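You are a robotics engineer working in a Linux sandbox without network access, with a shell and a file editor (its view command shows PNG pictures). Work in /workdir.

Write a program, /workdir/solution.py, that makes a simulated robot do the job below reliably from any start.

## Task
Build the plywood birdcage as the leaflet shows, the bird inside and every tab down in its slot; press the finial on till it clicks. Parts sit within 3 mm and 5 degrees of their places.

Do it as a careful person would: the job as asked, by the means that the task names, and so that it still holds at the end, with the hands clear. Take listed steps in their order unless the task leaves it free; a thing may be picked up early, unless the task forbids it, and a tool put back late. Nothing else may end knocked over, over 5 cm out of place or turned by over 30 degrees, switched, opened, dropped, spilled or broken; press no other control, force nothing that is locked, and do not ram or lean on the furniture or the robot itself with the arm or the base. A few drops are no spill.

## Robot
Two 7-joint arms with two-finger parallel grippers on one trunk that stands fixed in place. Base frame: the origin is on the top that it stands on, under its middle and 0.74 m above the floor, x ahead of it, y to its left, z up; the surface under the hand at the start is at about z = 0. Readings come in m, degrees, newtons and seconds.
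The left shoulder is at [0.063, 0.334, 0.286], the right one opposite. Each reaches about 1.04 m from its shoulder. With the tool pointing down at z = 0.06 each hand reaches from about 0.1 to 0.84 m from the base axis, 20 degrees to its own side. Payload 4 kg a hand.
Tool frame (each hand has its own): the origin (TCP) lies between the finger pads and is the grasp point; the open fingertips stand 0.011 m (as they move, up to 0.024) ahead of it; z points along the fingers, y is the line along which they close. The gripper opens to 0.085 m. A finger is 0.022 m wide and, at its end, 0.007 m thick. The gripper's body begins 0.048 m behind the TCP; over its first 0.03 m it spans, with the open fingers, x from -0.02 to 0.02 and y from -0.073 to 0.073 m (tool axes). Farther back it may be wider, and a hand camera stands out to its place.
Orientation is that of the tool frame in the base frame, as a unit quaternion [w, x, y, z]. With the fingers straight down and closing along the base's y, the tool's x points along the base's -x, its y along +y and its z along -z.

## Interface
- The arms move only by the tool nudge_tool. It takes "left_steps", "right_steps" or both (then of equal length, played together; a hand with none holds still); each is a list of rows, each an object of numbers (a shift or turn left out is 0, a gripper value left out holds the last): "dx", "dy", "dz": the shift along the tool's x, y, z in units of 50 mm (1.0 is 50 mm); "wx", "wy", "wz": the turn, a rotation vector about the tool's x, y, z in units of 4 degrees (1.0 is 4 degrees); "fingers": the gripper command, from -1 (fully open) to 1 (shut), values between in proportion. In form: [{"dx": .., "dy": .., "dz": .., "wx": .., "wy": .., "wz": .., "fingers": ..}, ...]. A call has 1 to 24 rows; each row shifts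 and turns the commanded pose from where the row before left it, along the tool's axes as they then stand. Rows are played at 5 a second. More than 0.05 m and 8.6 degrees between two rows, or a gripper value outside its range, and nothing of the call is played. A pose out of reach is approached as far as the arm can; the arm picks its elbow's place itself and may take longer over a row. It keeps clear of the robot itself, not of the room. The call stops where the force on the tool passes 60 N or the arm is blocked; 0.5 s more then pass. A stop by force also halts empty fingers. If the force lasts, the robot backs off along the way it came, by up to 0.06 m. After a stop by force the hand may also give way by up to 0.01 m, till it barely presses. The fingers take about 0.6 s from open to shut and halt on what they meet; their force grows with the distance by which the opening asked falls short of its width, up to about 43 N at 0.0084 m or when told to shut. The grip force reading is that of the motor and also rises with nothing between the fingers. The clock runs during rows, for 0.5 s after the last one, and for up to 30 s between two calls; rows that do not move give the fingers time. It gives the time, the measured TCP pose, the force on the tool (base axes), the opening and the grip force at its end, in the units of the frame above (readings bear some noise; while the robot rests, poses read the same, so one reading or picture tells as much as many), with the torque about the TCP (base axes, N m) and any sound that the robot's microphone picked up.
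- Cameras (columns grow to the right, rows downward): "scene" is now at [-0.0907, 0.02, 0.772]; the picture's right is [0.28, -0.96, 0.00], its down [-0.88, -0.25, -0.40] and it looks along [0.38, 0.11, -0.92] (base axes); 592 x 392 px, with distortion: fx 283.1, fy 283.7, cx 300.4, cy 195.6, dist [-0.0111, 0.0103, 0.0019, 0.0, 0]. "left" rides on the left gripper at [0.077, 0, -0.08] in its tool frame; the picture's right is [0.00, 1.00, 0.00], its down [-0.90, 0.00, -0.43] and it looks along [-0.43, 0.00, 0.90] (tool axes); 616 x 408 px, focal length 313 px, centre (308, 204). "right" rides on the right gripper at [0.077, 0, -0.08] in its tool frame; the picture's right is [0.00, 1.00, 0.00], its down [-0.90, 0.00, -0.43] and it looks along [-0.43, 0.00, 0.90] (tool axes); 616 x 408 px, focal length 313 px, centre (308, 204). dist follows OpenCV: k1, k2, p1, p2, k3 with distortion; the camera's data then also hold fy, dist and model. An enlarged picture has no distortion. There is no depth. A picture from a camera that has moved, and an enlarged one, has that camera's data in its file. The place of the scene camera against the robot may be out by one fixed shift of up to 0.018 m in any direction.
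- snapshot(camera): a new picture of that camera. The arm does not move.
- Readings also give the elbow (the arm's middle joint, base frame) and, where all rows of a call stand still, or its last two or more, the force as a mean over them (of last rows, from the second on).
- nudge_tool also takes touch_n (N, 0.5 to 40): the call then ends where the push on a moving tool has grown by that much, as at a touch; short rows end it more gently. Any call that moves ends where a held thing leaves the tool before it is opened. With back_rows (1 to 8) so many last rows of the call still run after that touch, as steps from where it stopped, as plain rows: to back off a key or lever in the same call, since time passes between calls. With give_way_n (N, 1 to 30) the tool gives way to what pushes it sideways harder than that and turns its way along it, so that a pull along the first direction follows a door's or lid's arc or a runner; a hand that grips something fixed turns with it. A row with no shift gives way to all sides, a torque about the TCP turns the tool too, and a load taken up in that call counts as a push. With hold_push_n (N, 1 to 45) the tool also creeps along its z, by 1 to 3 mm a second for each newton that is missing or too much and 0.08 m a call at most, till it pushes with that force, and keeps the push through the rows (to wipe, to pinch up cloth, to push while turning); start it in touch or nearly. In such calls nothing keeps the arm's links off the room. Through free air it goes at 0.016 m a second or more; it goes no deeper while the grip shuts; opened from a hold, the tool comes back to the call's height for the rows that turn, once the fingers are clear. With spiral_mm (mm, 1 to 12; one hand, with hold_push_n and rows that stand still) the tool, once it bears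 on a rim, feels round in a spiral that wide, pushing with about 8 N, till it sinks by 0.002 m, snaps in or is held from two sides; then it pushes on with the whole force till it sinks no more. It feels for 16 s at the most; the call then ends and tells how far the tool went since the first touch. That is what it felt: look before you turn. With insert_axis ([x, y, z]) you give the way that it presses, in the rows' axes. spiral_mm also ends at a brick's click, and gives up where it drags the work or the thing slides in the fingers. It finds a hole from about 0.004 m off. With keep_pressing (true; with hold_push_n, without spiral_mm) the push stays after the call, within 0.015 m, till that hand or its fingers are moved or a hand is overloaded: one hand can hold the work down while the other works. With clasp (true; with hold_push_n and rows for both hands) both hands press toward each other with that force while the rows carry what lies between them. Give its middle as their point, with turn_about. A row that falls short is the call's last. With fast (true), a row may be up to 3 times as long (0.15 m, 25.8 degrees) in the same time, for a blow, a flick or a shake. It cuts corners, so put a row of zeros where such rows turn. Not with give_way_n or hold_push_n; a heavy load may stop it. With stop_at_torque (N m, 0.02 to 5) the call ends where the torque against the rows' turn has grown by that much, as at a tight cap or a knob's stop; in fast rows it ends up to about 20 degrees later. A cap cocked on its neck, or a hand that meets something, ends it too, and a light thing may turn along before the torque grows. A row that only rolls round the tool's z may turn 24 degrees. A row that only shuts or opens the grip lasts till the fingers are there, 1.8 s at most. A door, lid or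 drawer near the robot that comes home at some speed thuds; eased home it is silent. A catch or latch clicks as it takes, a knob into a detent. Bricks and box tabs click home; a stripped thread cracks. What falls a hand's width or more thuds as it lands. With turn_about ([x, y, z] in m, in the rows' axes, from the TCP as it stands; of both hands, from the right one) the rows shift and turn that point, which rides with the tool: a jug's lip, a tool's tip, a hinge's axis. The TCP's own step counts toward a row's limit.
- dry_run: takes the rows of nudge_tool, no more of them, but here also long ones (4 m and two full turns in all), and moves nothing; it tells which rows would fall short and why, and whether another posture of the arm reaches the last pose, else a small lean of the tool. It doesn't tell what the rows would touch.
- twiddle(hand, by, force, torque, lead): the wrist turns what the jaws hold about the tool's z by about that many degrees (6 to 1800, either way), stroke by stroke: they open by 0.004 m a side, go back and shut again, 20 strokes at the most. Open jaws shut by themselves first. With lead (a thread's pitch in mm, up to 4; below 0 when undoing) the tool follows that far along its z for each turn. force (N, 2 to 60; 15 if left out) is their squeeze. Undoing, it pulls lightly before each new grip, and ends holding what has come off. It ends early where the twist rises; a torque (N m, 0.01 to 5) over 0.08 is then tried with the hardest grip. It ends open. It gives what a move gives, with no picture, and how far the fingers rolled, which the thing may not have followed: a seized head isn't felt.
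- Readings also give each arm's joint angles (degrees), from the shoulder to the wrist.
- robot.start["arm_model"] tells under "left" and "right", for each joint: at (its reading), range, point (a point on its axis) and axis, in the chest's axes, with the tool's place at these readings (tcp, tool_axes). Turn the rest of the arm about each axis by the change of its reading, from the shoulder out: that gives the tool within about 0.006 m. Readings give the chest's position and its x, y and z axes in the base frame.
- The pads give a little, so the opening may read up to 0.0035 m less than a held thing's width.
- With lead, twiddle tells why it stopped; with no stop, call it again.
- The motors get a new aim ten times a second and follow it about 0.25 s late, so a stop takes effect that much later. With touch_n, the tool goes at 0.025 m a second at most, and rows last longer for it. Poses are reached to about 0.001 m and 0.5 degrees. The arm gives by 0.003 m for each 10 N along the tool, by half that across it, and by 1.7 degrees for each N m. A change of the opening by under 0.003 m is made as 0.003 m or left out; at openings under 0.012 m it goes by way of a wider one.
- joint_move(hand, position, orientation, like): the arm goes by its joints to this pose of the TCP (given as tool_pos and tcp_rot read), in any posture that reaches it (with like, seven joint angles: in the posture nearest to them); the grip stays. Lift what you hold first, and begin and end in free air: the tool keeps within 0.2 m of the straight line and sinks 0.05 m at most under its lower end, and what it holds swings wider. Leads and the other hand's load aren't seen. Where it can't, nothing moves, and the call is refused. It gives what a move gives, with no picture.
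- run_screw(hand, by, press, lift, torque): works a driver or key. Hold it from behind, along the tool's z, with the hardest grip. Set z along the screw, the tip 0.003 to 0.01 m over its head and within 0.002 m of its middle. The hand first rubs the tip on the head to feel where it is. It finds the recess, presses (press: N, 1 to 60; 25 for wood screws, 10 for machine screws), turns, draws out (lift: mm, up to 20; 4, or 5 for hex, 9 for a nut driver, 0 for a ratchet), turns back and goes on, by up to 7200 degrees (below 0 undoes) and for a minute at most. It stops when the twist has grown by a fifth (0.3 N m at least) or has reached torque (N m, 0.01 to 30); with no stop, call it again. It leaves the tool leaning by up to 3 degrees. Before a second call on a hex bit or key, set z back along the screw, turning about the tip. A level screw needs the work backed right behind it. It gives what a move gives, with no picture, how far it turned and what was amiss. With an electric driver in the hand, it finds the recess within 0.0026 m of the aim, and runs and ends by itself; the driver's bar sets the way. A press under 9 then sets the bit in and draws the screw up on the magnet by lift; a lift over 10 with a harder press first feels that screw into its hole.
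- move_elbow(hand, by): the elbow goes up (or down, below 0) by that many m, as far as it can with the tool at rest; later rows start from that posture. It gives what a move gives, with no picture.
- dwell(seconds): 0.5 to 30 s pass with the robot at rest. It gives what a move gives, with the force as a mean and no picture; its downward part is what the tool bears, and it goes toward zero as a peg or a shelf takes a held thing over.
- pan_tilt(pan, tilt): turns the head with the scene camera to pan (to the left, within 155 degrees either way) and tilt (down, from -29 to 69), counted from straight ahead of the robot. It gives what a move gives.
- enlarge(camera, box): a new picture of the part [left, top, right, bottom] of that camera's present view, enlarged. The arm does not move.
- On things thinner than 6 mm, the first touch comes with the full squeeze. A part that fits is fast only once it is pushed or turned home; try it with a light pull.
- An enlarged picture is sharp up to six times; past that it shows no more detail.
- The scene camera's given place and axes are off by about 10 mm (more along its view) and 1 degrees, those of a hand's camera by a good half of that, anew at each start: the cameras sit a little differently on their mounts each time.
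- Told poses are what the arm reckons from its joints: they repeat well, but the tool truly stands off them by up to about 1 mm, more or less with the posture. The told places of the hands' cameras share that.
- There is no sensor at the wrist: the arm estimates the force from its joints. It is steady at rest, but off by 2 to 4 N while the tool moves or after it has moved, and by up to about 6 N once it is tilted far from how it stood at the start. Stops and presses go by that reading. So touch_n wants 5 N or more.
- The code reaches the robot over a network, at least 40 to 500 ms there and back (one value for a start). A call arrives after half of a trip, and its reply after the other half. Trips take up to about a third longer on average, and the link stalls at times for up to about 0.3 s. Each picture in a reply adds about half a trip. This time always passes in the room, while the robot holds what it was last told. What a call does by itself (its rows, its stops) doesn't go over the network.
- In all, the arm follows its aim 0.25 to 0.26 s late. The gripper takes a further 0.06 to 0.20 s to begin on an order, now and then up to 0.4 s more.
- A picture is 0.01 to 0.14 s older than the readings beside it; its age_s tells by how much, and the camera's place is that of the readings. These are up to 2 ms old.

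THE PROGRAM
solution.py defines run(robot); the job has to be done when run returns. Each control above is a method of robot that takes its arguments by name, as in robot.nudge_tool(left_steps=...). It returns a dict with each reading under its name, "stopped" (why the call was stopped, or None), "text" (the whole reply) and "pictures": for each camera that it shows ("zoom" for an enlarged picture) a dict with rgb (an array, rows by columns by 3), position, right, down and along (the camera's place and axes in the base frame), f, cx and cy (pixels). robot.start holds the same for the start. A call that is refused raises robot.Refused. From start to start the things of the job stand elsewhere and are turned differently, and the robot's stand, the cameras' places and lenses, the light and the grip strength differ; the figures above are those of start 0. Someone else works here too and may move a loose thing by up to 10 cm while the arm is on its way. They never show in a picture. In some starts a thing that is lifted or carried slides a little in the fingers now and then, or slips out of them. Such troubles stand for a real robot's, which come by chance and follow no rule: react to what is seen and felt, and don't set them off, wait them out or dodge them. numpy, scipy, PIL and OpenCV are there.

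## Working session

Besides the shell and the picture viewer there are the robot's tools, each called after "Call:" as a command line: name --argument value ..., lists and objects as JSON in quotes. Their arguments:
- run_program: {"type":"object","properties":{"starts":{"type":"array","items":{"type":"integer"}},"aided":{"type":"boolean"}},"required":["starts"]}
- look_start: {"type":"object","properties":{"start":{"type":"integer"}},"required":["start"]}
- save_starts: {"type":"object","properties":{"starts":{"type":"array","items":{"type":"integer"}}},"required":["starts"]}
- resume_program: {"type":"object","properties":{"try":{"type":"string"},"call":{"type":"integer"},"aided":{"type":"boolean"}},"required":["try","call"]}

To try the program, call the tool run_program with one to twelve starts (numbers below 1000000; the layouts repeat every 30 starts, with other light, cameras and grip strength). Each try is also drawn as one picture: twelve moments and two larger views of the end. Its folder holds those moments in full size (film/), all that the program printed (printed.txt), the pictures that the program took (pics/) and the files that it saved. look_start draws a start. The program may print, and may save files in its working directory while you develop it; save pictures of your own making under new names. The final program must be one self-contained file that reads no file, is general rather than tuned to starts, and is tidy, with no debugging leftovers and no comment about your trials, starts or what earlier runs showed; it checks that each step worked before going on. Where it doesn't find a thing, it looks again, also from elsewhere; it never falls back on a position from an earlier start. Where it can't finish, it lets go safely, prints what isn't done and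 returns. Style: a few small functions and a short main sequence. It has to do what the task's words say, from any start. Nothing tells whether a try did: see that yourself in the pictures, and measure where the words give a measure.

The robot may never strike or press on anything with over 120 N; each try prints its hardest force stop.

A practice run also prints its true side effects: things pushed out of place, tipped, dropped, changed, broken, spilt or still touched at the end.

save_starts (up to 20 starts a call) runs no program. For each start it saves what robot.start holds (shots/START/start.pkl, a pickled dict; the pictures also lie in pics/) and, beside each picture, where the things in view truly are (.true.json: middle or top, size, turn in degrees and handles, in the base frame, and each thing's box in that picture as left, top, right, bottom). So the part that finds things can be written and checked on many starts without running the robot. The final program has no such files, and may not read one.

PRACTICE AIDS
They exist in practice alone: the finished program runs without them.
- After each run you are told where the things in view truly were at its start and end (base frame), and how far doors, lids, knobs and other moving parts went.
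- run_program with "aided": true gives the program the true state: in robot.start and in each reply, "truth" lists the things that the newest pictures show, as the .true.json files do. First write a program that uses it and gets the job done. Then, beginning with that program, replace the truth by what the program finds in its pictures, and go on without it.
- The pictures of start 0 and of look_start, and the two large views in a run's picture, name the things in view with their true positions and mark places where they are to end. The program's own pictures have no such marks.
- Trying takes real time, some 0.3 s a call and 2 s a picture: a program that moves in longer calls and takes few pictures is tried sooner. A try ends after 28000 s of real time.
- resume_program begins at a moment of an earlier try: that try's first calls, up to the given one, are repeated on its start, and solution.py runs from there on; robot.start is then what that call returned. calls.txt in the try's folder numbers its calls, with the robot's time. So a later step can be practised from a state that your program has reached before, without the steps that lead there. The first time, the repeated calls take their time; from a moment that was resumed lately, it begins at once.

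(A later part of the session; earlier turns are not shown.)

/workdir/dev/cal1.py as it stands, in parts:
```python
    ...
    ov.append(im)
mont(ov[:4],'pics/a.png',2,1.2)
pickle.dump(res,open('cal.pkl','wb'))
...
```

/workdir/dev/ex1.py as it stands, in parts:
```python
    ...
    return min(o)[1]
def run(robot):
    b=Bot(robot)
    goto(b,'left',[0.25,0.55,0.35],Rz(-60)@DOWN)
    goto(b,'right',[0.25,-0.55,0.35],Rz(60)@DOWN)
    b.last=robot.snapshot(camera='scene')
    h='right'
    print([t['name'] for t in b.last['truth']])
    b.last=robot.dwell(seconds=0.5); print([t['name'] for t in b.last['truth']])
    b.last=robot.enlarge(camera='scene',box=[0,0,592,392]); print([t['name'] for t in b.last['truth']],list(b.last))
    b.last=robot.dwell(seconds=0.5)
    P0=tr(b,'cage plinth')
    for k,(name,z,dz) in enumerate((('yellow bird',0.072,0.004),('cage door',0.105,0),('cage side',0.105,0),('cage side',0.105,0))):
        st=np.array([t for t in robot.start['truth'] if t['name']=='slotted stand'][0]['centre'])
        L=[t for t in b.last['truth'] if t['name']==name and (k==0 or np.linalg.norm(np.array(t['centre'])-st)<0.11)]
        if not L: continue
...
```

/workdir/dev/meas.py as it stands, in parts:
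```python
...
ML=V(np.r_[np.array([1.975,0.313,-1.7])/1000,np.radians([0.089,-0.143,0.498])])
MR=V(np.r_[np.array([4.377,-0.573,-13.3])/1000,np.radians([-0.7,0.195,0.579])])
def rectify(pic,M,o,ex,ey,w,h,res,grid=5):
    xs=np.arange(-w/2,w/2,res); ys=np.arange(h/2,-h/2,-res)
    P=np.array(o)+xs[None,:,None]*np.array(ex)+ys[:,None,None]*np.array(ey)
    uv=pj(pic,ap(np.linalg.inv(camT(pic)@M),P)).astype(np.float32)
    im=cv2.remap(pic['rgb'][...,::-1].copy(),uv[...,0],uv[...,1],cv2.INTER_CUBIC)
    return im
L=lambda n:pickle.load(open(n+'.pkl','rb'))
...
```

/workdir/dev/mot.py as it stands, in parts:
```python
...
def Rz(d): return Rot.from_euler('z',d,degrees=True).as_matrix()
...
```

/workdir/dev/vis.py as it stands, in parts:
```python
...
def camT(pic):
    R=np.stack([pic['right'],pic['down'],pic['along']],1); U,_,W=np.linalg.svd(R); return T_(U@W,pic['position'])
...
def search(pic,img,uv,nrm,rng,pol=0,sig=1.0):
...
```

Call:
run_program --starts '[1]' --aided true

```text
start 1: the program ran to its end; ended at 139 s after 56 calls; force stops 0; side effects: none; picture: runs/009_start1/film.png
truly, at the start (base frame, m): cage plinth middle [0.395, 0.028, 0.009], turned 3.0 degrees; cage door middle [0.234, 0.26, 0.06], turned -98.0 degrees; cage side middle [0.294, 0.252, 0.06], turned -98.0 degrees; cage side middle [0.353, 0.244, 0.06], turned -98.0 degrees; cage side middle [0.413, 0.237, 0.06], turned -98.0 degrees; yellow bird middle [0.322, -0.198, 0.04], turned -103.0 degrees; roof frame middle [0.229, -0.203, 0.025], turned -103.0 degrees; slotted arch middle [0.37, -0.236, 0.035], turned -103.0 degrees; spiked arch middle [0.428, -0.249, 0.04], turned -103.0 degrees; yellow finial middle [0.244, -0.086, 0.008], turned 122.0 degrees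; parts board middle [0.309, -0.222, 0.011], turned -103.0 degrees; birdcage leaflet middle [0.592, 0.041, 0.133], turned -89.0 degrees; slotted stand middle [0.324, 0.248, 0.009], turned -98.0 degrees; dark arm middle [0.338, -0.368, 0.008], turned 0.0 degrees; masking tape middle [0.623, -0.328, 0.013], turned -90.0 degrees; pale arm middle [0.338, -0.433, 0.008], turned 0.0 degrees
truly, at the end (base frame, m): cage plinth middle [0.391, 0.028, 0.009], turned 3.0 degrees; cage door middle [0.389, 0.069, 0.06], turned -177.0 degrees; cage side middle [0.349, 0.025, 0.06], turned -87.0 degrees; cage side middle [0.394, -0.014, 0.06], turned -177.0 degrees; cage side middle [0.417, 0.235, 0.06], turned -98.0 degrees; yellow bird middle [0.393, 0.028, 0.044], turned -176.0 degrees; roof frame middle [0.229, -0.204, 0.025], turned -103.0 degrees; slotted arch middle [0.371, -0.236, 0.035], turned -103.0 degrees; spiked arch middle [0.429, -0.25, 0.04], turned -103.0 degrees; yellow finial middle [0.244, -0.086, 0.008], turned 122.0 degrees; birdcage leaflet middle [0.592, 0.041, 0.133], turned -89.0 degrees; parts board middle [0.31, -0.222, 0.011], turned -103.0 degrees; ribbon reel middle [0.218, 0.6, 0.008], turned -75.0 degrees; slotted stand middle [0.328, 0.248, 0.009], turned -98.0 degrees; button tin middle [0.333, 0.6, 0.008], turned -110.0 degrees; dark arm middle [0.338, -0.368, 0.008], turned 0.0 degrees
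0.1, 0.4] J [62.3, 52.1, -1.4, 38.1, 1.2, 89.9, 18.6] []
  INHAND cage side high [-0.7  1.  44.9] tilt 0 gap 0.0041 t 112.1
right jm dt 3.9 None err [-0.2  -0.26  0.1 ] [ 0.12 -0.11  0.21] want [ 43.  24.   0.  89.  -0.  66. -40.] J [43.9, 23.9, 1.1, 89.6, -0.5, 66.3, -39.5]
  INHAND cage side over [-0.1 -0.1 45.1] tilt 0 gap 0.0041 t 116.0
right err mm [0.2  0.44 0.1 ] deg [-0.12  0.11 -0.25] F [0.1, -0.2, 0.2] J [43.8, 32.2, 0.8, 99.0, -0.6, 48.9, -39.9] []
  INHAND cage side low [ 0.7 -0.6 51.1] tilt 0 gap 0.0041 t 117.2
STOP stopped in row 3 (right hand): the force on the tool changed by as much as was asked; the commanded pose now lies on the row's line, as far along as the tool got
right err mm [-0.1  -0.26 20.8 ] deg [-0.12  0.23 -0.25] F [-3.0, 0.2, -1.1] J [43.8, 32.5, 0.8, 99.2, -0.6, 48.5, -39.9] []
  INHAND cage side touch [ 0.1 -0.3 50.8] tilt 0 gap 0.0041 t 118.4
  ABOVE 0.01680000000000001 ['head pan, tilt: [-14.7, 64.9]', "stopped in row 3 (right hand): the force on the tool changed by as much as was asked; the commanded pose now lies on the row's line, as far along as the tool got"]
  SPIRAL [-0.00039811  0.00054244  0.0049    ] ['chest axes: [[1.0, 0.0, 0.0001], [0.0, 1.0, 0.0], [-0.0001, 0.0, 1.0]]', 'head pan, tilt: [-14.7, 64.9]']
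  INHAND cage side spiral [-0.1  0.4 49.9] tilt 1 gap 0.0041 t 136.3
right grip 0.5 gap 0.0207 f 0.2 F [0.2, 0.0, 0.0] None
right err mm [-2.7  -0.26 -4.3 ] deg [-0.01  0.23 -0.71] F [-1.2, 1.6, -0.6] J [43.8, 24.2, 0.7, 90.2, -0.5, 65.8, -40.6] []
  PLACED {'name': 'cage side', 'centre': [0.394, -0.014, 0.06], 'size': [0.078, 0.004, 0.11], 'yaw': -177.0, 'tilt': 0, 'foot_top_z': [0.005, 0.115]} {'name': 'cage plinth', 'centre': [0.391, 0.028, 0.009], 'size': [0.116, 0.116, 0.018], 'yaw': 3.0, 'tilt': 0, 'foot_top_z': [0.0, 0.018]}
  END [('cage plinth', [0.391, 0.028, 0.009], 0), ('cage door', [0.389, 0.069, 0.06], 0), ('cage side', [0.349, 0.025, 0.06], 0), ('cage side', [0.394, -0.014, 0.06], 0), ('cage side', [0.417, 0.235, 0.06], 0), ('yellow bird', [0.393, 0.028, 0.044], 0), ('roof frame', [0.229, -0.204, 0.025], 0), ('slotted arch', [0.371, -0.236, 0.035], 0), ('spiked arch', [0.429, -0.25, 0.04], 0), ('yellow finial', [0.244, -0.086, 0.008], 102), ('birdcage leaflet', [0.592, 0.041, 0.133], 0), ('parts board', [0.31, -0.222, 0.011], 0), ('ribbon reel', [0.218, 0.6, 0.008], 0), ('slotted stand', [0.328, 0.248, 0.009], 0), ('button tin', [0.333, 0.6, 0.008], 0), ('dark arm', [0.338, -0.368, 0.008], 0)]
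```

```bash
cd /workdir; grep -E "^\[|INHAND|ABOVE|SPIRAL|PLACED|MOVED|LOST" runs/009_start1/printed.txt | cut -c1-200 | sed "s/'head pan.*//; s/'size.*//"; ls runs/009_start1/pics
```

```text
['cage plinth', 'cage door', 'cage side', 'cage side', 'cage side', 'yellow bird', 'roof frame', 'slotted arch', 'spiked arch', 'yellow finial', 'ribbon reel', 'cross foot', 'button tin', 'winder foot
['cage plinth', 'cage door', 'cage side', 'cage side', 'cage side', 'yellow bird', 'roof frame', 'slotted arch', 'spiked arch', 'yellow finial', 'ribbon reel', 'cross foot', 'button tin', 'winder foot
['cage plinth', 'cage door', 'cage side', 'cage side', 'cage side', 'yellow bird', 'roof frame', 'slotted arch', 'spiked arch', 'yellow finial', 'ribbon reel', 'cross foot', 'button tin', 'winder foot
  MOVED? yellow bird [0.322, -0.198, 0.04] [0.322, -0.198, 0.04]
  INHAND yellow bird grasp [-1.2  1.  32.3] tilt 0 gap 0.0059 t 38.8
  INHAND yellow bird lift [-1.   1.  32.7] tilt 0 gap 0.0059 t 40.1
  INHAND yellow bird high [-0.8  1.6 32. ] tilt 0 gap 0.0059 t 41.3
  INHAND yellow bird over [ 0.3 -0.5 32. ] tilt 0 gap 0.0059 t 46.9
  INHAND yellow bird low [ 0.9 -0.1 32.4] tilt 0 gap 0.0059 t 48.1
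  INHAND yellow bird touch [ 0.1 -0.2 31.7] tilt 0 gap 0.0059 t 49.8
  ABOVE -0.0002999999999999947 ['chest axes: [[1.0, 0.0, 0.0001], [0.0, 1.0, 0.0], [-0.0001, 0.0, 1.0]]', 
  PLACED {'name': 'yellow bird', 'centre': [0.396, 0.028, 0.044], 
  MOVED? cage door [0.234, 0.26, 0.06] [0.234, 0.26, 0.06]
  INHAND cage door grasp [ 0.   1.2 45.2] tilt 0 gap 0.0041 t 61.6
  INHAND cage door lift [ 0.6  0.7 45. ] tilt 0 gap 0.0041 t 62.8
  INHAND cage door high [-0.1  0.4 45.1] tilt 0 gap 0.0041 t 64.0
  INHAND cage door over [-0.  -0.2 45.7] tilt 0 gap 0.0041 t 67.7
  INHAND cage door low [-0.2 -0.3 45. ] tilt 1 gap 0.0041 t 68.9
  INHAND cage door touch [ 0.7  0.  45.3] tilt 0 gap 0.0041 t 70.9
  ABOVE 0.0003000000000000086 [
  PLACED {'name': 'cage door', 'centre': [0.393, 0.07, 0.06], 
  MOVED? cage side [0.294, 0.252, 0.06] [0.294, 0.252, 0.06]
  INHAND cage side grasp [ 0.1  1.3 44.7] tilt 0 gap 0.0041 t 82.8
  INHAND cage side lift [ 0.6  1.3 44.9] tilt 0 gap 0.0041 t 84.2
  INHAND cage side high [ 0.7  1.2 44.3] tilt 0 gap 0.0041 t 85.5
  INHAND cage side over [ 0.2  1.3 44.7] tilt 0 gap 0.0041 t 88.3
  INHAND cage side low [ 0.1  1.6 44.6] tilt 0 gap 0.0041 t 89.5
  INHAND cage side touch [-0.4  1.7 44.8] tilt 0 gap 0.0041 t 91.0
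  ABOVE 0.012800000000000006 [
  SPIRAL [-0.00505756 -0.00100189 -0.0006    ] [
  INHAND cage side spiral [-0.1  1.  44.4] tilt 0 gap 0.0041 t 98.5
  PLACED {'name': 'cage side', 'centre': [0.35, 0.025, 0.06], 
  MOVED? cage side [0.356, 0.244, 0.06] [0.356, 0.244, 0.06]
  INHAND cage side grasp [-0.1  0.6 45. ] tilt 0 gap 0.0041 t 109.5
  INHAND cage side lift [-0.2  0.6 44.6] tilt 0 gap 0.0041 t 110.9
  INHAND cage side high [-0.7  1.  44.9] tilt 0 gap 0.0041 t 112.1
  INHAND cage side over [-0.1 -0.1 45.1] tilt 0 gap 0.0041 t 116.0
  INHAND cage side low [ 0.7 -0.6 51.1] tilt 0 gap 0.0041 t 117.2
  INHAND cage side touch [ 0.1 -0.3 50.8] tilt 0 gap 0.0041 t 118.4
  ABOVE 0.01680000000000001 [
  SPIRAL [-0.00039811  0.00054244  0.0049    ] ['chest axes: [[1.0, 0.0, 0.0001], [0.0, 1.0, 0.0], [-0.0001, 0.0, 1.0]]', 
  INHAND cage side spiral [-0.1  0.4 49.9] tilt 1 gap 0.0041 t 136.3
  PLACED {'name': 'cage side', 'centre': [0.394, -0.014, 0.06], 
000_left.json
000_left.png
000_right.json
000_right.png
000_scene.json
000_scene.png
005_scene.json
005_scene.png
007_zoom.json
007_zoom.png
```

```bash
cd /workdir; python3 - <<'E'
s=open('dev/ex1.py').read()
s=s.replace("def run(robot):\n","def run(robot):\n    import sys; sys.stdout=open('log.txt','w',buffering=1)\n")
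s=s.replace("    b.last=robot.snapshot(camera='scene')\n","")
a=s.index("    print([t['name']"); b=s.index("    P0=")
s=s[:a]+s[b:]
open('dev/ex1.py','w').write(s)
E
cat dev/mot.py dev/kin.py dev/mot2.py dev/ex1.py > solution.py
```

```text
(no output)
```

Call:
run_program --starts '[2,3,5,6,7,8,9,10]' --aided true

```text
start 2: the program ran to its end; ended at 129 s after 51 calls; force stops 0; side effects: none; picture: runs/010_start2/film.png
truly, at the start (base frame, m): cage plinth middle [0.249, 0.085, 0.009], turned -171.0 degrees; cage door middle [0.248, 0.294, 0.06], turned -98.0 degrees; cage side middle [0.308, 0.285, 0.06], turned -98.0 degrees; cage side middle [0.367, 0.276, 0.06], turned -98.0 degrees; cage side middle [0.426, 0.268, 0.06], turned -98.0 degrees; yellow bird middle [0.298, -0.064, 0.04], turned -88.0 degrees; roof frame middle [0.209, -0.093, 0.025], turned -88.0 degrees; slotted arch middle [0.354, -0.088, 0.035], turned -88.0 degrees; spiked arch middle [0.414, -0.086, 0.04], turned -88.0 degrees; yellow finial middle [0.496, -0.203, 0.008], turned 108.0 degrees; slotted stand middle [0.337, 0.281, 0.009], turned -98.0 degrees; birdcage leaflet middle [0.621, 0.073, 0.133], turned -84.0 degrees; parts board middle [0.291, -0.09, 0.011], turned -88.0 degrees; button tin middle [0.383, 0.65, 0.008], turned -110.0 degrees; dark arm middle [0.388, -0.318, 0.008], turned 0.0 degrees; tape dispenser middle [0.678, 0.58, 0.036], turned -76.0 degrees
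truly, at the end (base frame, m): cage plinth middle [0.251, 0.086, 0.009], turned -170.0 degrees; cage door middle [0.258, 0.045, 0.06], turned -169.0 degrees; cage side middle [0.292, 0.094, 0.06], turned -79.0 degrees; cage side middle [0.242, 0.127, 0.06], turned -169.0 degrees; cage side middle [0.426, 0.268, 0.06], turned -98.0 degrees; yellow bird middle [0.251, 0.086, 0.044], turned -170.0 degrees; roof frame middle [0.209, -0.093, 0.025], turned -88.0 degrees; slotted arch middle [0.354, -0.088, 0.035], turned -88.0 degrees; spiked arch middle [0.414, -0.086, 0.04], turned -88.0 degrees; yellow finial middle [0.496, -0.203, 0.008], turned 108.0 degrees; slotted stand middle [0.337, 0.281, 0.009], turned -98.0 degrees; parts board middle [0.291, -0.09, 0.011], turned -88.0 degrees; ribbon reel middle [0.268, 0.65, 0.008], turned -75.0 degrees; button tin middle [0.383, 0.65, 0.008], turned -110.0 degrees; birdcage leaflet middle [0.621, 0.073, 0.133], turned -84.0 degrees

start 3: the program crashed; ended at 122 s after 40 calls; force stops 0; side effects: none; picture: runs/010_start3/film.png
truly, at the start (base frame, m): cage plinth middle [0.268, 0.013, 0.009], turned 155.0 degrees; cage door middle [0.159, 0.269, 0.06], turned -109.0 degrees; cage side middle [0.215, 0.25, 0.06], turned -109.0 degrees; cage side middle [0.272, 0.231, 0.06], turned -109.0 degrees; cage side middle [0.329, 0.211, 0.06], turned -109.0 degrees; yellow bird middle [0.237, -0.172, 0.04], turned -86.0 degrees; roof frame middle [0.149, -0.204, 0.025], turned -86.0 degrees; slotted arch middle [0.294, -0.194, 0.035], turned -86.0 degrees; spiked arch middle [0.354, -0.19, 0.04], turned -86.0 degrees; yellow finial middle [0.461, -0.059, 0.008], turned -44.0 degrees; birdcage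 leaflet middle [0.595, -0.029, 0.133], turned -90.0 degrees; parts board middle [0.231, -0.198, 0.011], turned -86.0 degrees; dark arm middle [0.338, -0.368, 0.008], turned 0.0 degrees; slotted stand middle [0.244, 0.24, 0.009], turned -109.0 degrees; masking tape middle [0.623, -0.328, 0.013], turned -90.0 degrees; pale arm middle [0.338, -0.433, 0.008], turned 0.0 degrees
truly, at the end (base frame, m): cage plinth middle [0.267, 0.015, 0.009], turned 155.0 degrees; cage door middle [0.157, 0.27, 0.06], turned -109.0 degrees; cage side middle [0.305, -0.002, 0.06], turned -115.0 degrees; cage side middle [0.284, 0.053, 0.06], turned 155.0 degrees; cage side middle [0.328, 0.212, 0.06], turned -109.0 degrees; yellow bird middle [0.268, 0.015, 0.044], turned 155.0 degrees; roof frame middle [0.149, -0.204, 0.025], turned -86.0 degrees; slotted arch middle [0.294, -0.194, 0.035], turned -86.0 degrees; spiked arch middle [0.353, -0.19, 0.04], turned -86.0 degrees; yellow finial middle [0.461, -0.059, 0.008], turned -44.0 degrees; slotted stand middle [0.243, 0.241, 0.009], turned -109.0 degrees; parts board middle [0.231, -0.198, 0.011], turned -86.0 degrees; ribbon reel middle [0.218, 0.6, 0.008], turned -75.0 degrees; birdcage leaflet middle [0.595, -0.029, 0.133], turned -90.0 degrees; button tin middle [0.333, 0.6, 0.008], turned -110.0 degrees
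truly, parts that move: pink mailer right outer wall turns from 90 (shut) to 0 (open) degrees: -0 at the start, -0 to -0 on the way, -0 at the end; pink mailer right front ear turns from 90 (shut) to 0 (open) degrees: -0 at the start, -0 to -0 on the way, -0 at the end
Traceback (most recent call last):
  File "solution.py", line 153, in run
    print('  END',[(t['name'],t['centre'],t['tilt']) for t in b.last['truth']])
                                          ~^^^^^^^^
KeyError: 'tilt'

start 5: the program crashed; ended at 129 s after 51 calls; force stops 0; side effects: none; picture: runs/010_start5/film.png
truly, at the start (base frame, m): cage plinth middle [0.304, 0.067, 0.009], turned -48.0 degrees; cage door middle [0.175, 0.228, 0.06], turned -77.0 degrees; cage side middle [0.233, 0.242, 0.06], turned -77.0 degrees; cage side middle [0.292, 0.255, 0.06], turned -77.0 degrees; cage side middle [0.35, 0.269, 0.06], turned -77.0 degrees; yellow bird middle [0.248, -0.113, 0.04], turned -77.0 degrees; roof frame middle [0.166, -0.158, 0.025], turned -77.0 degrees; slotted arch middle [0.308, -0.126, 0.035], turned -77.0 degrees; spiked arch middle [0.366, -0.112, 0.04], turned -77.0 degrees; yellow finial middle [0.156, 0.004, 0.008], turned 49.0 degrees; birdcage leaflet middle [0.553, 0.067, 0.133], turned -99.0 degrees; parts board middle [0.247, -0.14, 0.011], turned -77.0 degrees; slotted stand middle [0.263, 0.248, 0.009], turned -77.0 degrees; dark arm middle [0.338, -0.368, 0.008], turned 0.0 degrees; masking tape middle [0.623, -0.328, 0.013], turned -90.0 degrees; tape dispenser middle [0.628, 0.53, 0.036], turned -76.0 degrees
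truly, at the end (base frame, m): cage plinth middle [0.302, 0.069, 0.009], turned -48.0 degrees; cage door middle [0.334, 0.097, 0.06], turned -48.0 degrees; cage side middle [0.274, 0.099, 0.06], turned -138.0 degrees; cage side middle [0.272, 0.04, 0.06], turned -48.0 degrees; cage side middle [0.351, 0.269, 0.06], turned -77.0 degrees; yellow bird middle [0.302, 0.069, 0.044], turned -48.0 degrees; roof frame middle [0.166, -0.159, 0.025], turned -77.0 degrees; slotted arch middle [0.307, -0.126, 0.035], turned -77.0 degrees; spiked arch middle [0.365, -0.113, 0.04], turned -77.0 degrees; yellow finial middle [0.156, 0.004, 0.008], turned 49.0 degrees; parts board middle [0.246, -0.14, 0.011], turned -77.0 degrees; slotted stand middle [0.263, 0.249, 0.009], turned -77.0 degrees; birdcage leaflet middle [0.553, 0.067, 0.133], turned -99.0 degrees; ribbon reel middle [0.218, 0.6, 0.008], turned -75.0 degrees; button tin middle [0.333, 0.6, 0.008], turned -110.0 degrees
truly, parts that move: pink mailer right outer wall turns from 90 (shut) to 0 (open) degrees: -0 at the start, -0 to -0 on the way, -0 at the end; pink mailer right front ear turns from 90 (shut) to 0 (open) degrees: -0 at the start, -0 to -0 on the way, -0 at the end
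Traceback (most recent call last):
  File "solution.py", line 153, in run
    print('  END',[(t['name'],t['centre'],t['tilt']) for t in b.last['truth']])
                                          ~^^^^^^^^
KeyError: 'tilt'

start 6: the program crashed; ended at 127 s after 41 calls; force stops 0; side effects: none; picture: runs/010_start6/film.png
truly, at the start (base frame, m): cage plinth middle [0.32, 0.083, 0.009], turned -18.0 degrees; cage door middle [0.164, 0.282, 0.06], turned -95.0 degrees; cage side middle [0.224, 0.277, 0.06], turned -95.0 degrees; cage side middle [0.283, 0.272, 0.06], turned -95.0 degrees; cage side middle [0.343, 0.267, 0.06], turned -95.0 degrees; yellow bird middle [0.391, -0.135, 0.04], turned -94.0 degrees; roof frame middle [0.299, -0.155, 0.025], turned -94.0 degrees; slotted arch middle [0.444, -0.165, 0.035], turned -94.0 degrees; spiked arch middle [0.504, -0.169, 0.04], turned -94.0 degrees; yellow finial middle [0.435, 0.122, 0.008], turned 76.0 degrees; birdcage leaflet middle [0.619, 0.168, 0.133], turned -97.0 degrees; slotted stand middle [0.254, 0.275, 0.009], turned -95.0 degrees; parts board middle [0.381, -0.161, 0.011], turned -94.0 degrees; dark arm middle [0.388, -0.318, 0.008], turned 0.0 degrees; pale arm middle [0.388, -0.383, 0.008], turned 0.0 degrees; tape dispenser middle [0.678, 0.58, 0.036], turned -76.0 degrees
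truly, at the end (base frame, m): cage plinth middle [0.319, 0.083, 0.009], turned -19.0 degrees; cage door middle [0.164, 0.282, 0.06], turned -95.0 degrees; cage side middle [0.279, 0.097, 0.06], turned -109.0 degrees; cage side middle [0.305, 0.043, 0.06], turned 161.0 degrees; cage side middle [0.343, 0.267, 0.06], turned -95.0 degrees; yellow bird middle [0.32, 0.083, 0.044], turned 161.0 degrees; roof frame middle [0.299, -0.155, 0.025], turned -94.0 degrees; slotted arch middle [0.444, -0.165, 0.035], turned -94.0 degrees; spiked arch middle [0.504, -0.169, 0.04], turned -94.0 degrees; yellow finial middle [0.435, 0.122, 0.008], turned 76.0 degrees; parts board middle [0.381, -0.161, 0.011], turned -94.0 degrees; slotted stand middle [0.254, 0.275, 0.009], turned -95.0 degrees; ribbon reel middle [0.268, 0.65, 0.008], turned -75.0 degrees; birdcage leaflet middle [0.619, 0.168, 0.133], turned -97.0 degrees; button tin middle [0.383, 0.65, 0.008], turned -110.0 degrees; dark arm middle [0.388, -0.318, 0.008], turned 0.0 degrees
truly, parts that move: pink mailer right inner wall turns from 90 (shut) to 0 (open) degrees: 0 at the start, 0 to 0 on the way, 0 at the end; pink mailer right wall top turns from 90 (shut) to 0 (open) degrees: -0 at the start, -0 to -0 on the way, -0 at the end
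Traceback (most recent call last):
  File "solution.py", line 153, in run
    print('  END',[(t['name'],t['centre'],t['tilt']) for t in b.last['truth']])
                                          ~^^^^^^^^
KeyError: 'tilt'

start 7: the program ran to its end; ended at 109 s after 50 calls; force stops 0; side effects: none; picture: runs/010_start7/film.png
truly, at the start (base frame, m): cage plinth middle [0.369, 0.125, 0.009], turned 70.0 degrees; cage door middle [0.215, 0.277, 0.06], turned -85.0 degrees; cage side middle [0.275, 0.281, 0.06], turned -85.0 degrees; cage side middle [0.335, 0.286, 0.06], turned -85.0 degrees; cage side middle [0.395, 0.291, 0.06], turned -85.0 degrees; yellow bird middle [0.338, -0.113, 0.04], turned -111.0 degrees; roof frame middle [0.244, -0.105, 0.025], turned -111.0 degrees; slotted arch middle [0.38, -0.156, 0.035], turned -111.0 degrees; spiked arch middle [0.436, -0.177, 0.04], turned -111.0 degrees; yellow finial middle [0.221, 0.055, 0.008], turned 162.0 degrees; slotted stand middle [0.305, 0.284, 0.009], turned -85.0 degrees; parts board middle [0.321, -0.134, 0.011], turned -111.0 degrees; birdcage leaflet middle [0.627, 0.096, 0.133], turned -92.0 degrees; dark arm middle [0.388, -0.318, 0.008], turned 0.0 degrees; masking tape middle [0.673, -0.278, 0.013], turned -90.0 degrees; pale arm middle [0.388, -0.383, 0.008], turned 0.0 degrees
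truly, at the end (base frame, m): cage plinth middle [0.368, 0.122, 0.009], turned 70.0 degrees; cage door middle [0.328, 0.136, 0.06], turned -110.0 degrees; cage side middle [0.353, 0.083, 0.06], turned 160.0 degrees; cage side middle [0.407, 0.108, 0.06], turned -110.0 degrees; cage side middle [0.394, 0.291, 0.06], turned -85.0 degrees; yellow bird middle [0.368, 0.123, 0.044], turned -110.0 degrees; roof frame middle [0.245, -0.106, 0.025], turned -111.0 degrees; slotted arch middle [0.38, -0.157, 0.035], turned -111.0 degrees; spiked arch middle [0.436, -0.178, 0.04], turned -111.0 degrees; yellow finial middle [0.221, 0.055, 0.008], turned 162.0 degrees; birdcage leaflet middle [0.627, 0.096, 0.133], turned -92.0 degrees; slotted stand middle [0.304, 0.284, 0.009], turned -85.0 degrees; parts board middle [0.322, -0.135, 0.011], turned -111.0 degrees; ribbon reel middle [0.268, 0.65, 0.008], turned -75.0 degrees; button tin middle [0.383, 0.65, 0.008], turned -110.0 degrees

start 8: the program crashed; ended at 102 s after 47 calls; force stops 0; side effects: none; picture: runs/010_start8/film.png
truly, at the start (base frame, m): cage plinth middle [0.308, 0.079, 0.009], turned 82.0 degrees; cage door middle [0.147, 0.239, 0.06], turned -93.0 degrees; cage side middle [0.207, 0.236, 0.06], turned -93.0 degrees; cage side middle [0.267, 0.233, 0.06], turned -93.0 degrees; cage side middle [0.327, 0.23, 0.06], turned -93.0 degrees; yellow bird middle [0.239, -0.107, 0.04], turned -66.0 degrees; roof frame middle [0.167, -0.167, 0.025], turned -66.0 degrees; slotted arch middle [0.3, -0.109, 0.035], turned -66.0 degrees; spiked arch middle [0.355, -0.085, 0.04], turned -66.0 degrees; yellow finial middle [0.527, -0.227, 0.008], turned 61.0 degrees; birdcage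 leaflet middle [0.521, 0.022, 0.133], turned -89.0 degrees; slotted stand middle [0.237, 0.235, 0.009], turned -93.0 degrees; parts board middle [0.243, -0.134, 0.011], turned -66.0 degrees
truly, at the end (base frame, m): cage plinth middle [0.306, 0.079, 0.009], turned 82.0 degrees; cage door middle [0.145, 0.239, 0.06], turned -93.0 degrees; cage side middle [0.3, 0.037, 0.06], turned 172.0 degrees; cage side middle [0.347, 0.073, 0.06], turned -98.0 degrees; cage side middle [0.324, 0.23, 0.06], turned -92.0 degrees; yellow bird middle [0.306, 0.08, 0.044], turned -98.0 degrees; roof frame middle [0.167, -0.167, 0.025], turned -66.0 degrees; slotted arch middle [0.3, -0.109, 0.035], turned -66.0 degrees; spiked arch middle [0.355, -0.085, 0.04], turned -66.0 degrees; yellow finial middle [0.527, -0.227, 0.008], turned 61.0 degrees; birdcage leaflet middle [0.521, 0.022, 0.133], turned -89.0 degrees; slotted stand middle [0.235, 0.235, 0.009], turned -93.0 degrees; parts board middle [0.243, -0.134, 0.011], turned -66.0 degrees; ribbon reel middle [0.218, 0.6, 0.008], turned -75.0 degrees; button tin middle [0.333, 0.6, 0.008], turned -110.0 degrees; pink mailer right inner wall middle [0.244, 0.726, 0.002], turned to 0.0 degrees (shut 90.0, open 0.0)
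truly, parts that move: pink mailer right inner wall turns from 90 (shut) to 0 (open) degrees: 0 at the start, 0 to 0 on the way, 0 at the end; pink mailer right wall top turns from 90 (shut) to 0 (open) degrees: -0 at the start, -0 to -0 on the way, -0 at the end; pink mailer right outer wall turns from 90 (shut) to 0 (open) degrees: -0 at the start, -0 to -0 on the way, -0 at the end
Traceback (most recent call last):
  File "solution.py", line 153, in run
    print('  END',[(t['name'],t['centre'],t['tilt']) for t in b.last['truth']])
                                          ~^^^^^^^^
KeyError: 'tilt'

start 9: the program crashed; ended at 148 s after 52 calls; force stops 0; side effects: none; picture: runs/010_start9/film.png
truly, at the start (base frame, m): cage plinth middle [0.237, 0.022, 0.009], turned 40.0 degrees; cage door middle [0.196, 0.278, 0.06], turned -115.0 degrees; cage side middle [0.251, 0.253, 0.06], turned -115.0 degrees; cage side middle [0.305, 0.227, 0.06], turned -115.0 degrees; cage side middle [0.359, 0.202, 0.06], turned -115.0 degrees; yellow bird middle [0.254, -0.156, 0.04], turned -84.0 degrees; roof frame middle [0.167, -0.192, 0.025], turned -84.0 degrees; slotted arch middle [0.311, -0.175, 0.035], turned -84.0 degrees; spiked arch middle [0.371, -0.169, 0.04], turned -84.0 degrees; yellow finial middle [0.443, -0.287, 0.008], turned -158.0 degrees; birdcage leaflet middle [0.541, -0.02, 0.133], turned -95.0 degrees; parts board middle [0.249, -0.182, 0.011], turned -84.0 degrees; slotted stand middle [0.278, 0.24, 0.009], turned -115.0 degrees; dark arm middle [0.338, -0.368, 0.008], turned 0.0 degrees; masking tape middle [0.623, -0.328, 0.013], turned -90.0 degrees; tape dispenser middle [0.628, 0.53, 0.036], turned -76.0 degrees
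truly, at the end (base frame, m): cage plinth middle [0.238, 0.02, 0.009], turned 40.0 degrees; cage door middle [0.211, 0.052, 0.06], turned -140.0 degrees; cage side middle [0.206, -0.007, 0.06], turned -50.0 degrees; cage side middle [0.265, -0.012, 0.06], turned -140.0 degrees; cage side middle [0.36, 0.201, 0.06], turned -115.0 degrees; yellow bird middle [0.238, 0.021, 0.044], turned -140.0 degrees; roof frame middle [0.167, -0.192, 0.025], turned -84.0 degrees; slotted arch middle [0.311, -0.175, 0.035], turned -84.0 degrees; spiked arch middle [0.371, -0.169, 0.04], turned -84.0 degrees; yellow finial middle [0.443, -0.287, 0.008], turned -158.0 degrees; parts board middle [0.249, -0.182, 0.011], turned -84.0 degrees; birdcage leaflet middle [0.541, -0.02, 0.133], turned -95.0 degrees; slotted stand middle [0.279, 0.24, 0.009], turned -115.0 degrees; ribbon reel middle [0.218, 0.6, 0.008], turned -75.0 degrees; button tin middle [0.333, 0.6, 0.008], turned -110.0 degrees; dark arm middle [0.338, -0.368, 0.008], turned 0.0 degrees
truly, parts that move: pink mailer right outer wall turns from 90 (shut) to 0 (open) degrees: -0 at the start, -0 to -0 on the way, -0 at the end; pink mailer right front ear turns from 90 (shut) to 0 (open) degrees: -0 at the start, -0 to -0 on the way, -0 at the end
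Traceback (most recent call last):
  File "solution.py", line 153, in run
    print('  END',[(t['name'],t['centre'],t['tilt']) for t in b.last['truth']])
                                          ~^^^^^^^^
KeyError: 'tilt'

start 10: the program crashed; ended at 110 s after 50 calls; force stops 0; side effects: none; picture: runs/010_start10/film.png
truly, at the start (base frame, m): cage plinth middle [0.213, 0.035, 0.009], turned 90.0 degrees; cage door middle [0.258, 0.238, 0.06], turned -109.0 degrees; cage side middle [0.315, 0.219, 0.06], turned -109.0 degrees; cage side middle [0.371, 0.2, 0.06], turned -109.0 degrees; cage side middle [0.428, 0.18, 0.06], turned -109.0 degrees; yellow bird middle [0.253, -0.17, 0.04], turned -80.0 degrees; roof frame middle [0.169, -0.211, 0.025], turned -80.0 degrees; slotted arch middle [0.311, -0.186, 0.035], turned -80.0 degrees; spiked arch middle [0.37, -0.175, 0.04], turned -80.0 degrees; yellow finial middle [0.424, 0.027, 0.008], turned 25.0 degrees; birdcage leaflet middle [0.591, 0.042, 0.133], turned -89.0 degrees; slotted stand middle [0.343, 0.209, 0.009], turned -109.0 degrees; parts board middle [0.25, -0.196, 0.011], turned -80.0 degrees; dark arm middle [0.338, -0.368, 0.008], turned 0.0 degrees; masking tape middle [0.623, -0.328, 0.013], turned -90.0 degrees; pale arm middle [0.338, -0.433, 0.008], turned 0.0 degrees
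truly, at the end (base frame, m): cage plinth middle [0.214, 0.034, 0.009], turned 90.0 degrees; cage door middle [0.172, 0.034, 0.06], turned -90.0 degrees; cage side middle [0.215, -0.008, 0.06], turned 180.0 degrees; cage side middle [0.257, 0.034, 0.06], turned -90.0 degrees; cage side middle [0.43, 0.179, 0.06], turned -109.0 degrees; yellow bird middle [0.214, 0.035, 0.044], turned -90.0 degrees; roof frame middle [0.169, -0.211, 0.025], turned -80.0 degrees; slotted arch middle [0.311, -0.186, 0.035], turned -80.0 degrees; spiked arch middle [0.37, -0.175, 0.04], turned -80.0 degrees; yellow finial middle [0.424, 0.027, 0.008], turned 25.0 degrees; slotted stand middle [0.345, 0.208, 0.009], turned -109.0 degrees; parts board middle [0.25, -0.196, 0.011], turned -80.0 degrees; ribbon reel middle [0.218, 0.6, 0.008], turned -75.0 degrees; button tin middle [0.333, 0.6, 0.008], turned -110.0 degrees; birdcage leaflet middle [0.591, 0.042, 0.133], turned -89.0 degrees; pink mailer right inner wall middle [0.244, 0.726, 0.002], turned to 0.0 degrees (shut 90.0, open 0.0)
truly, parts that move: pink mailer right inner wall turns from 90 (shut) to 0 (open) degrees: 0 at the start, 0 to 0 on the way, 0 at the end; pink mailer right outer wall turns from 90 (shut) to 0 (open) degrees: -0 at the start, -0 to -0 on the way, -0 at the end
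Traceback (most recent call last):
  File "solution.py", line 153, in run
    print('  END',[(t['name'],t['centre'],t['tilt']) for t in b.last['truth']])
                                          ~^^^^^^^^
KeyError: 'tilt'
```

```bash
cd /workdir; cat > dev/sl.py <<'E'
import re,glob,sys,numpy as np
for d in sorted(glob.glob(sys.argv[1])):
    print(d); prev=None
    for l in open(d+'/log.txt'):
        m=re.search(r'INHAND (\w+ \w+) (\w+) \[(.*)\] tilt (\d+) gap (\S+) t (\S+)',l)
        if m:
            v=np.array([float(x) for x in m[3].split()]+[int(m[4])])
            if m[2]!='grasp' and np.abs(v-prev).max()>1.9: print('   ',m[1],m[2],(v-prev).round(1),m[5],m[6])
            prev=v
        elif re.search('LOST|REFUS|thud|click',l): print('   ',l[:150].strip())
        elif 'MOVED' in l:
            a=re.findall(r'\[.*?\]',l)
            if a[0]!=a[1]: print('   ',l.strip())
E
python3 dev/sl.py 'runs/010*'
```

```text
runs/010_start10
runs/010_start2
runs/010_start3
    REFUSED right [0.159 0.269 0.205] [80. 45. -0. 57.  0. 78. -9.] 1.5644624322160962e-16 it found no way there; nothing moved
runs/010_start5
    yellow bird lift [1.  0.1 0.6 2. ] 0.0059 38.2
runs/010_start6
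    REFUSED right [0.164 0.282 0.205] [80. 48.  0. 52.  0. 80.  5.] 2.63065297204334e-16 it found no way there; nothing moved
    cage side lift [-0.2 -0.3  6.   0. ] 0.0041 61.2
runs/010_start7
runs/010_start8
    cage door high [ 1.  -0.1 40.4  0. ] 0.0 55.2
    cage door over [ 136.7 -138.5    0.3    0. ] 0.0 57.2
    LOST clock: 57.2
runs/010_start9
    yellow bird low [0.6 0.2 5.7 1. ] 0.006 44.8
    cage door over [-0.9 -0.4  4.6  0. ] 0.004 82.3
```

```bash
cd /workdir; cat > dev/meas2.py <<'E'
import sys; sys.path.insert(0,'dev')
from meas import *
def holes(m,w,h,res,amin=300):
    n,lab,st,c=cv2.connectedComponentsWithStats(m.astype(np.uint8))
    for s in st[1:]:
        if s[4]>amin and s[2]<m.shape[1]*0.7: print('   x %.1f..%.1f  y %.1f..%.1f  c(%.1f,%.1f) size %.1f x %.1f'%(s[0]*res-w/2,(s[0]+s[2])*res-w/2,h/2-(s[1]+s[3])*res,h/2-s[1]*res,(s[0]+s[2]/2)*res-w/2,h/2-(s[1]+s[3]/2)*res,s[2]*res,s[3]*res))
im=cv2.imread('pics/r_caged_side.png'); M=cv2.getRotationMatrix2D((500+8,625),-0.35,1); M[0,2]-=8; im=cv2.warpAffine(im,M,im.shape[1::-1])
hsv=cv2.cvtColor(cv2.GaussianBlur(im,(0,0),1.5),cv2.COLOR_BGR2HSV).astype(int); print('door (shoulder at y=-41.7)')
holes(~((hsv[...,0]>75)&(hsv[...,0]<105)&(hsv[...,1]>85)),100,125,0.1,3000)
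R=Rz(-74); a=rectify(L('runs/005_start0/roof'),MR,[0.2985,-0.1165,0.028],R[:,0],R[:,1],0.125,0.125,1e-4)
g=cv2.GaussianBlur(a[...,2],(0,0),2).astype(float); bg=cv2.medianBlur(a[...,2],151); print('roof'); holes(g<0.72*bg,125,125,0.1,2000)
R=Rz(-63); s=rectify(L('runs/005_start0/door'),ML,np.array([0.2337,0.3162,0.06])-R[:,1]*0.002,R[:,0],R[:,2],0.1,0.125,1e-4)
R=Rz(-74); k=rectify(L('runs/005_start0/arch'),MR,np.array([0.495,-0.0595,0.05])-R[:,1]*0.002,R[:,0],R[:,2],0.05,0.05,4e-5)
k2=rectify(L('runs/005_start0/arch'),MR,np.array([0.437,-0.076,0.05])-R[:,1]*0.002,R[:,0],R[:,2],0.05,0.05,4e-5)
p=L('runs/005_start0/fin'); C=camT(p)@MR
f=rectify(p,MR,[0.2235,0.053,0.008],C[:3,0],-C[:3,1],0.04,0.04,3.2e-5)
def gr(im,step):
    im=im.copy()
    for x in range(im.shape[1]//2%step,im.shape[1],step): cv2.line(im,(x,0),(x,9999),(0,0,255),1)
    for y in range(im.shape[0]//2%step,im.shape[0],step): cv2.line(im,(0,y),(9999,y),(0,0,255),1)
    return im
m=np.vstack([np.hstack([gr(a,100),gr(s,100),gr(im,100)]),np.hstack([gr(k,125),gr(k2,125),cv2.resize(f,(750,750)).repeat(1,0)[np.clip(np.arange(1250)-250,0,749)]])])
cv2.imwrite('pics/a.png',cv2.resize(m,None,fx=0.5,fy=0.5,interpolation=cv2.INTER_AREA))
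E
python3 dev/meas2.py
```

```text
door (shoulder at y=-41.7)
   x -32.8..-22.6  y 19.9..42.4  c(-27.7,31.1) size 10.2 x 22.5
   x 23.2..33.4  y 19.8..42.2  c(28.3,31.0) size 10.2 x 22.4
   x -33.1..-22.5  y -34.4..14.4  c(-27.8,-10.0) size 10.6 x 48.8
   x 23.0..33.3  y -34.4..14.2  c(28.2,-10.1) size 10.3 x 48.6
   x -17.4..17.6  y -7.6..12.8  c(0.1,2.6) size 35.0 x 20.4
   x -7.5..7.9  y -13.3..0.1  c(0.2,-6.6) size 15.4 x 13.4
roof
   x -1.8..3.0  y 35.3..48.4  c(0.6,41.8) size 4.8 x 13.1
   x -27.2..-11.9  y 39.9..45.0  c(-19.5,42.5) size 15.3 x 5.1
   x 13.0..28.2  y 39.7..44.7  c(20.6,42.2) size 15.2 x 5.0
   x -44.2..-39.1  y 12.8..28.2  c(-41.6,20.5) size 5.1 x 15.4
   x 39.9..45.2  y 12.3..27.7  c(42.6,20.0) size 5.3 x 15.4
   x -26.0..26.7  y -26.1..26.5  c(0.4,0.2) size 52.7 x 52.6
   x -47.8..-34.7  y -2.0..2.8  c(-41.2,0.4) size 13.1 x 4.8
   x 35.4..48.4  y -2.6..2.4  c(41.9,-0.1) size 13.0 x 5.0
   x -44.4..-39.3  y -27.3..-12.0  c(-41.8,-19.7) size 5.1 x 15.3
   x 39.6..44.8  y -27.8..-12.5  c(42.2,-20.2) size 5.2 x 15.3
   x -2.4..2.5  y -48.0..-34.9  c(0.1,-41.5) size 4.9 x 13.1
   x -27.6..-12.4  y -44.3..-39.2  c(-20.0,-41.8) size 15.2 x 5.1
   x 12.5..27.7  y -44.6..-39.5  c(20.1,-42.1) size 15.2 x 5.1
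```

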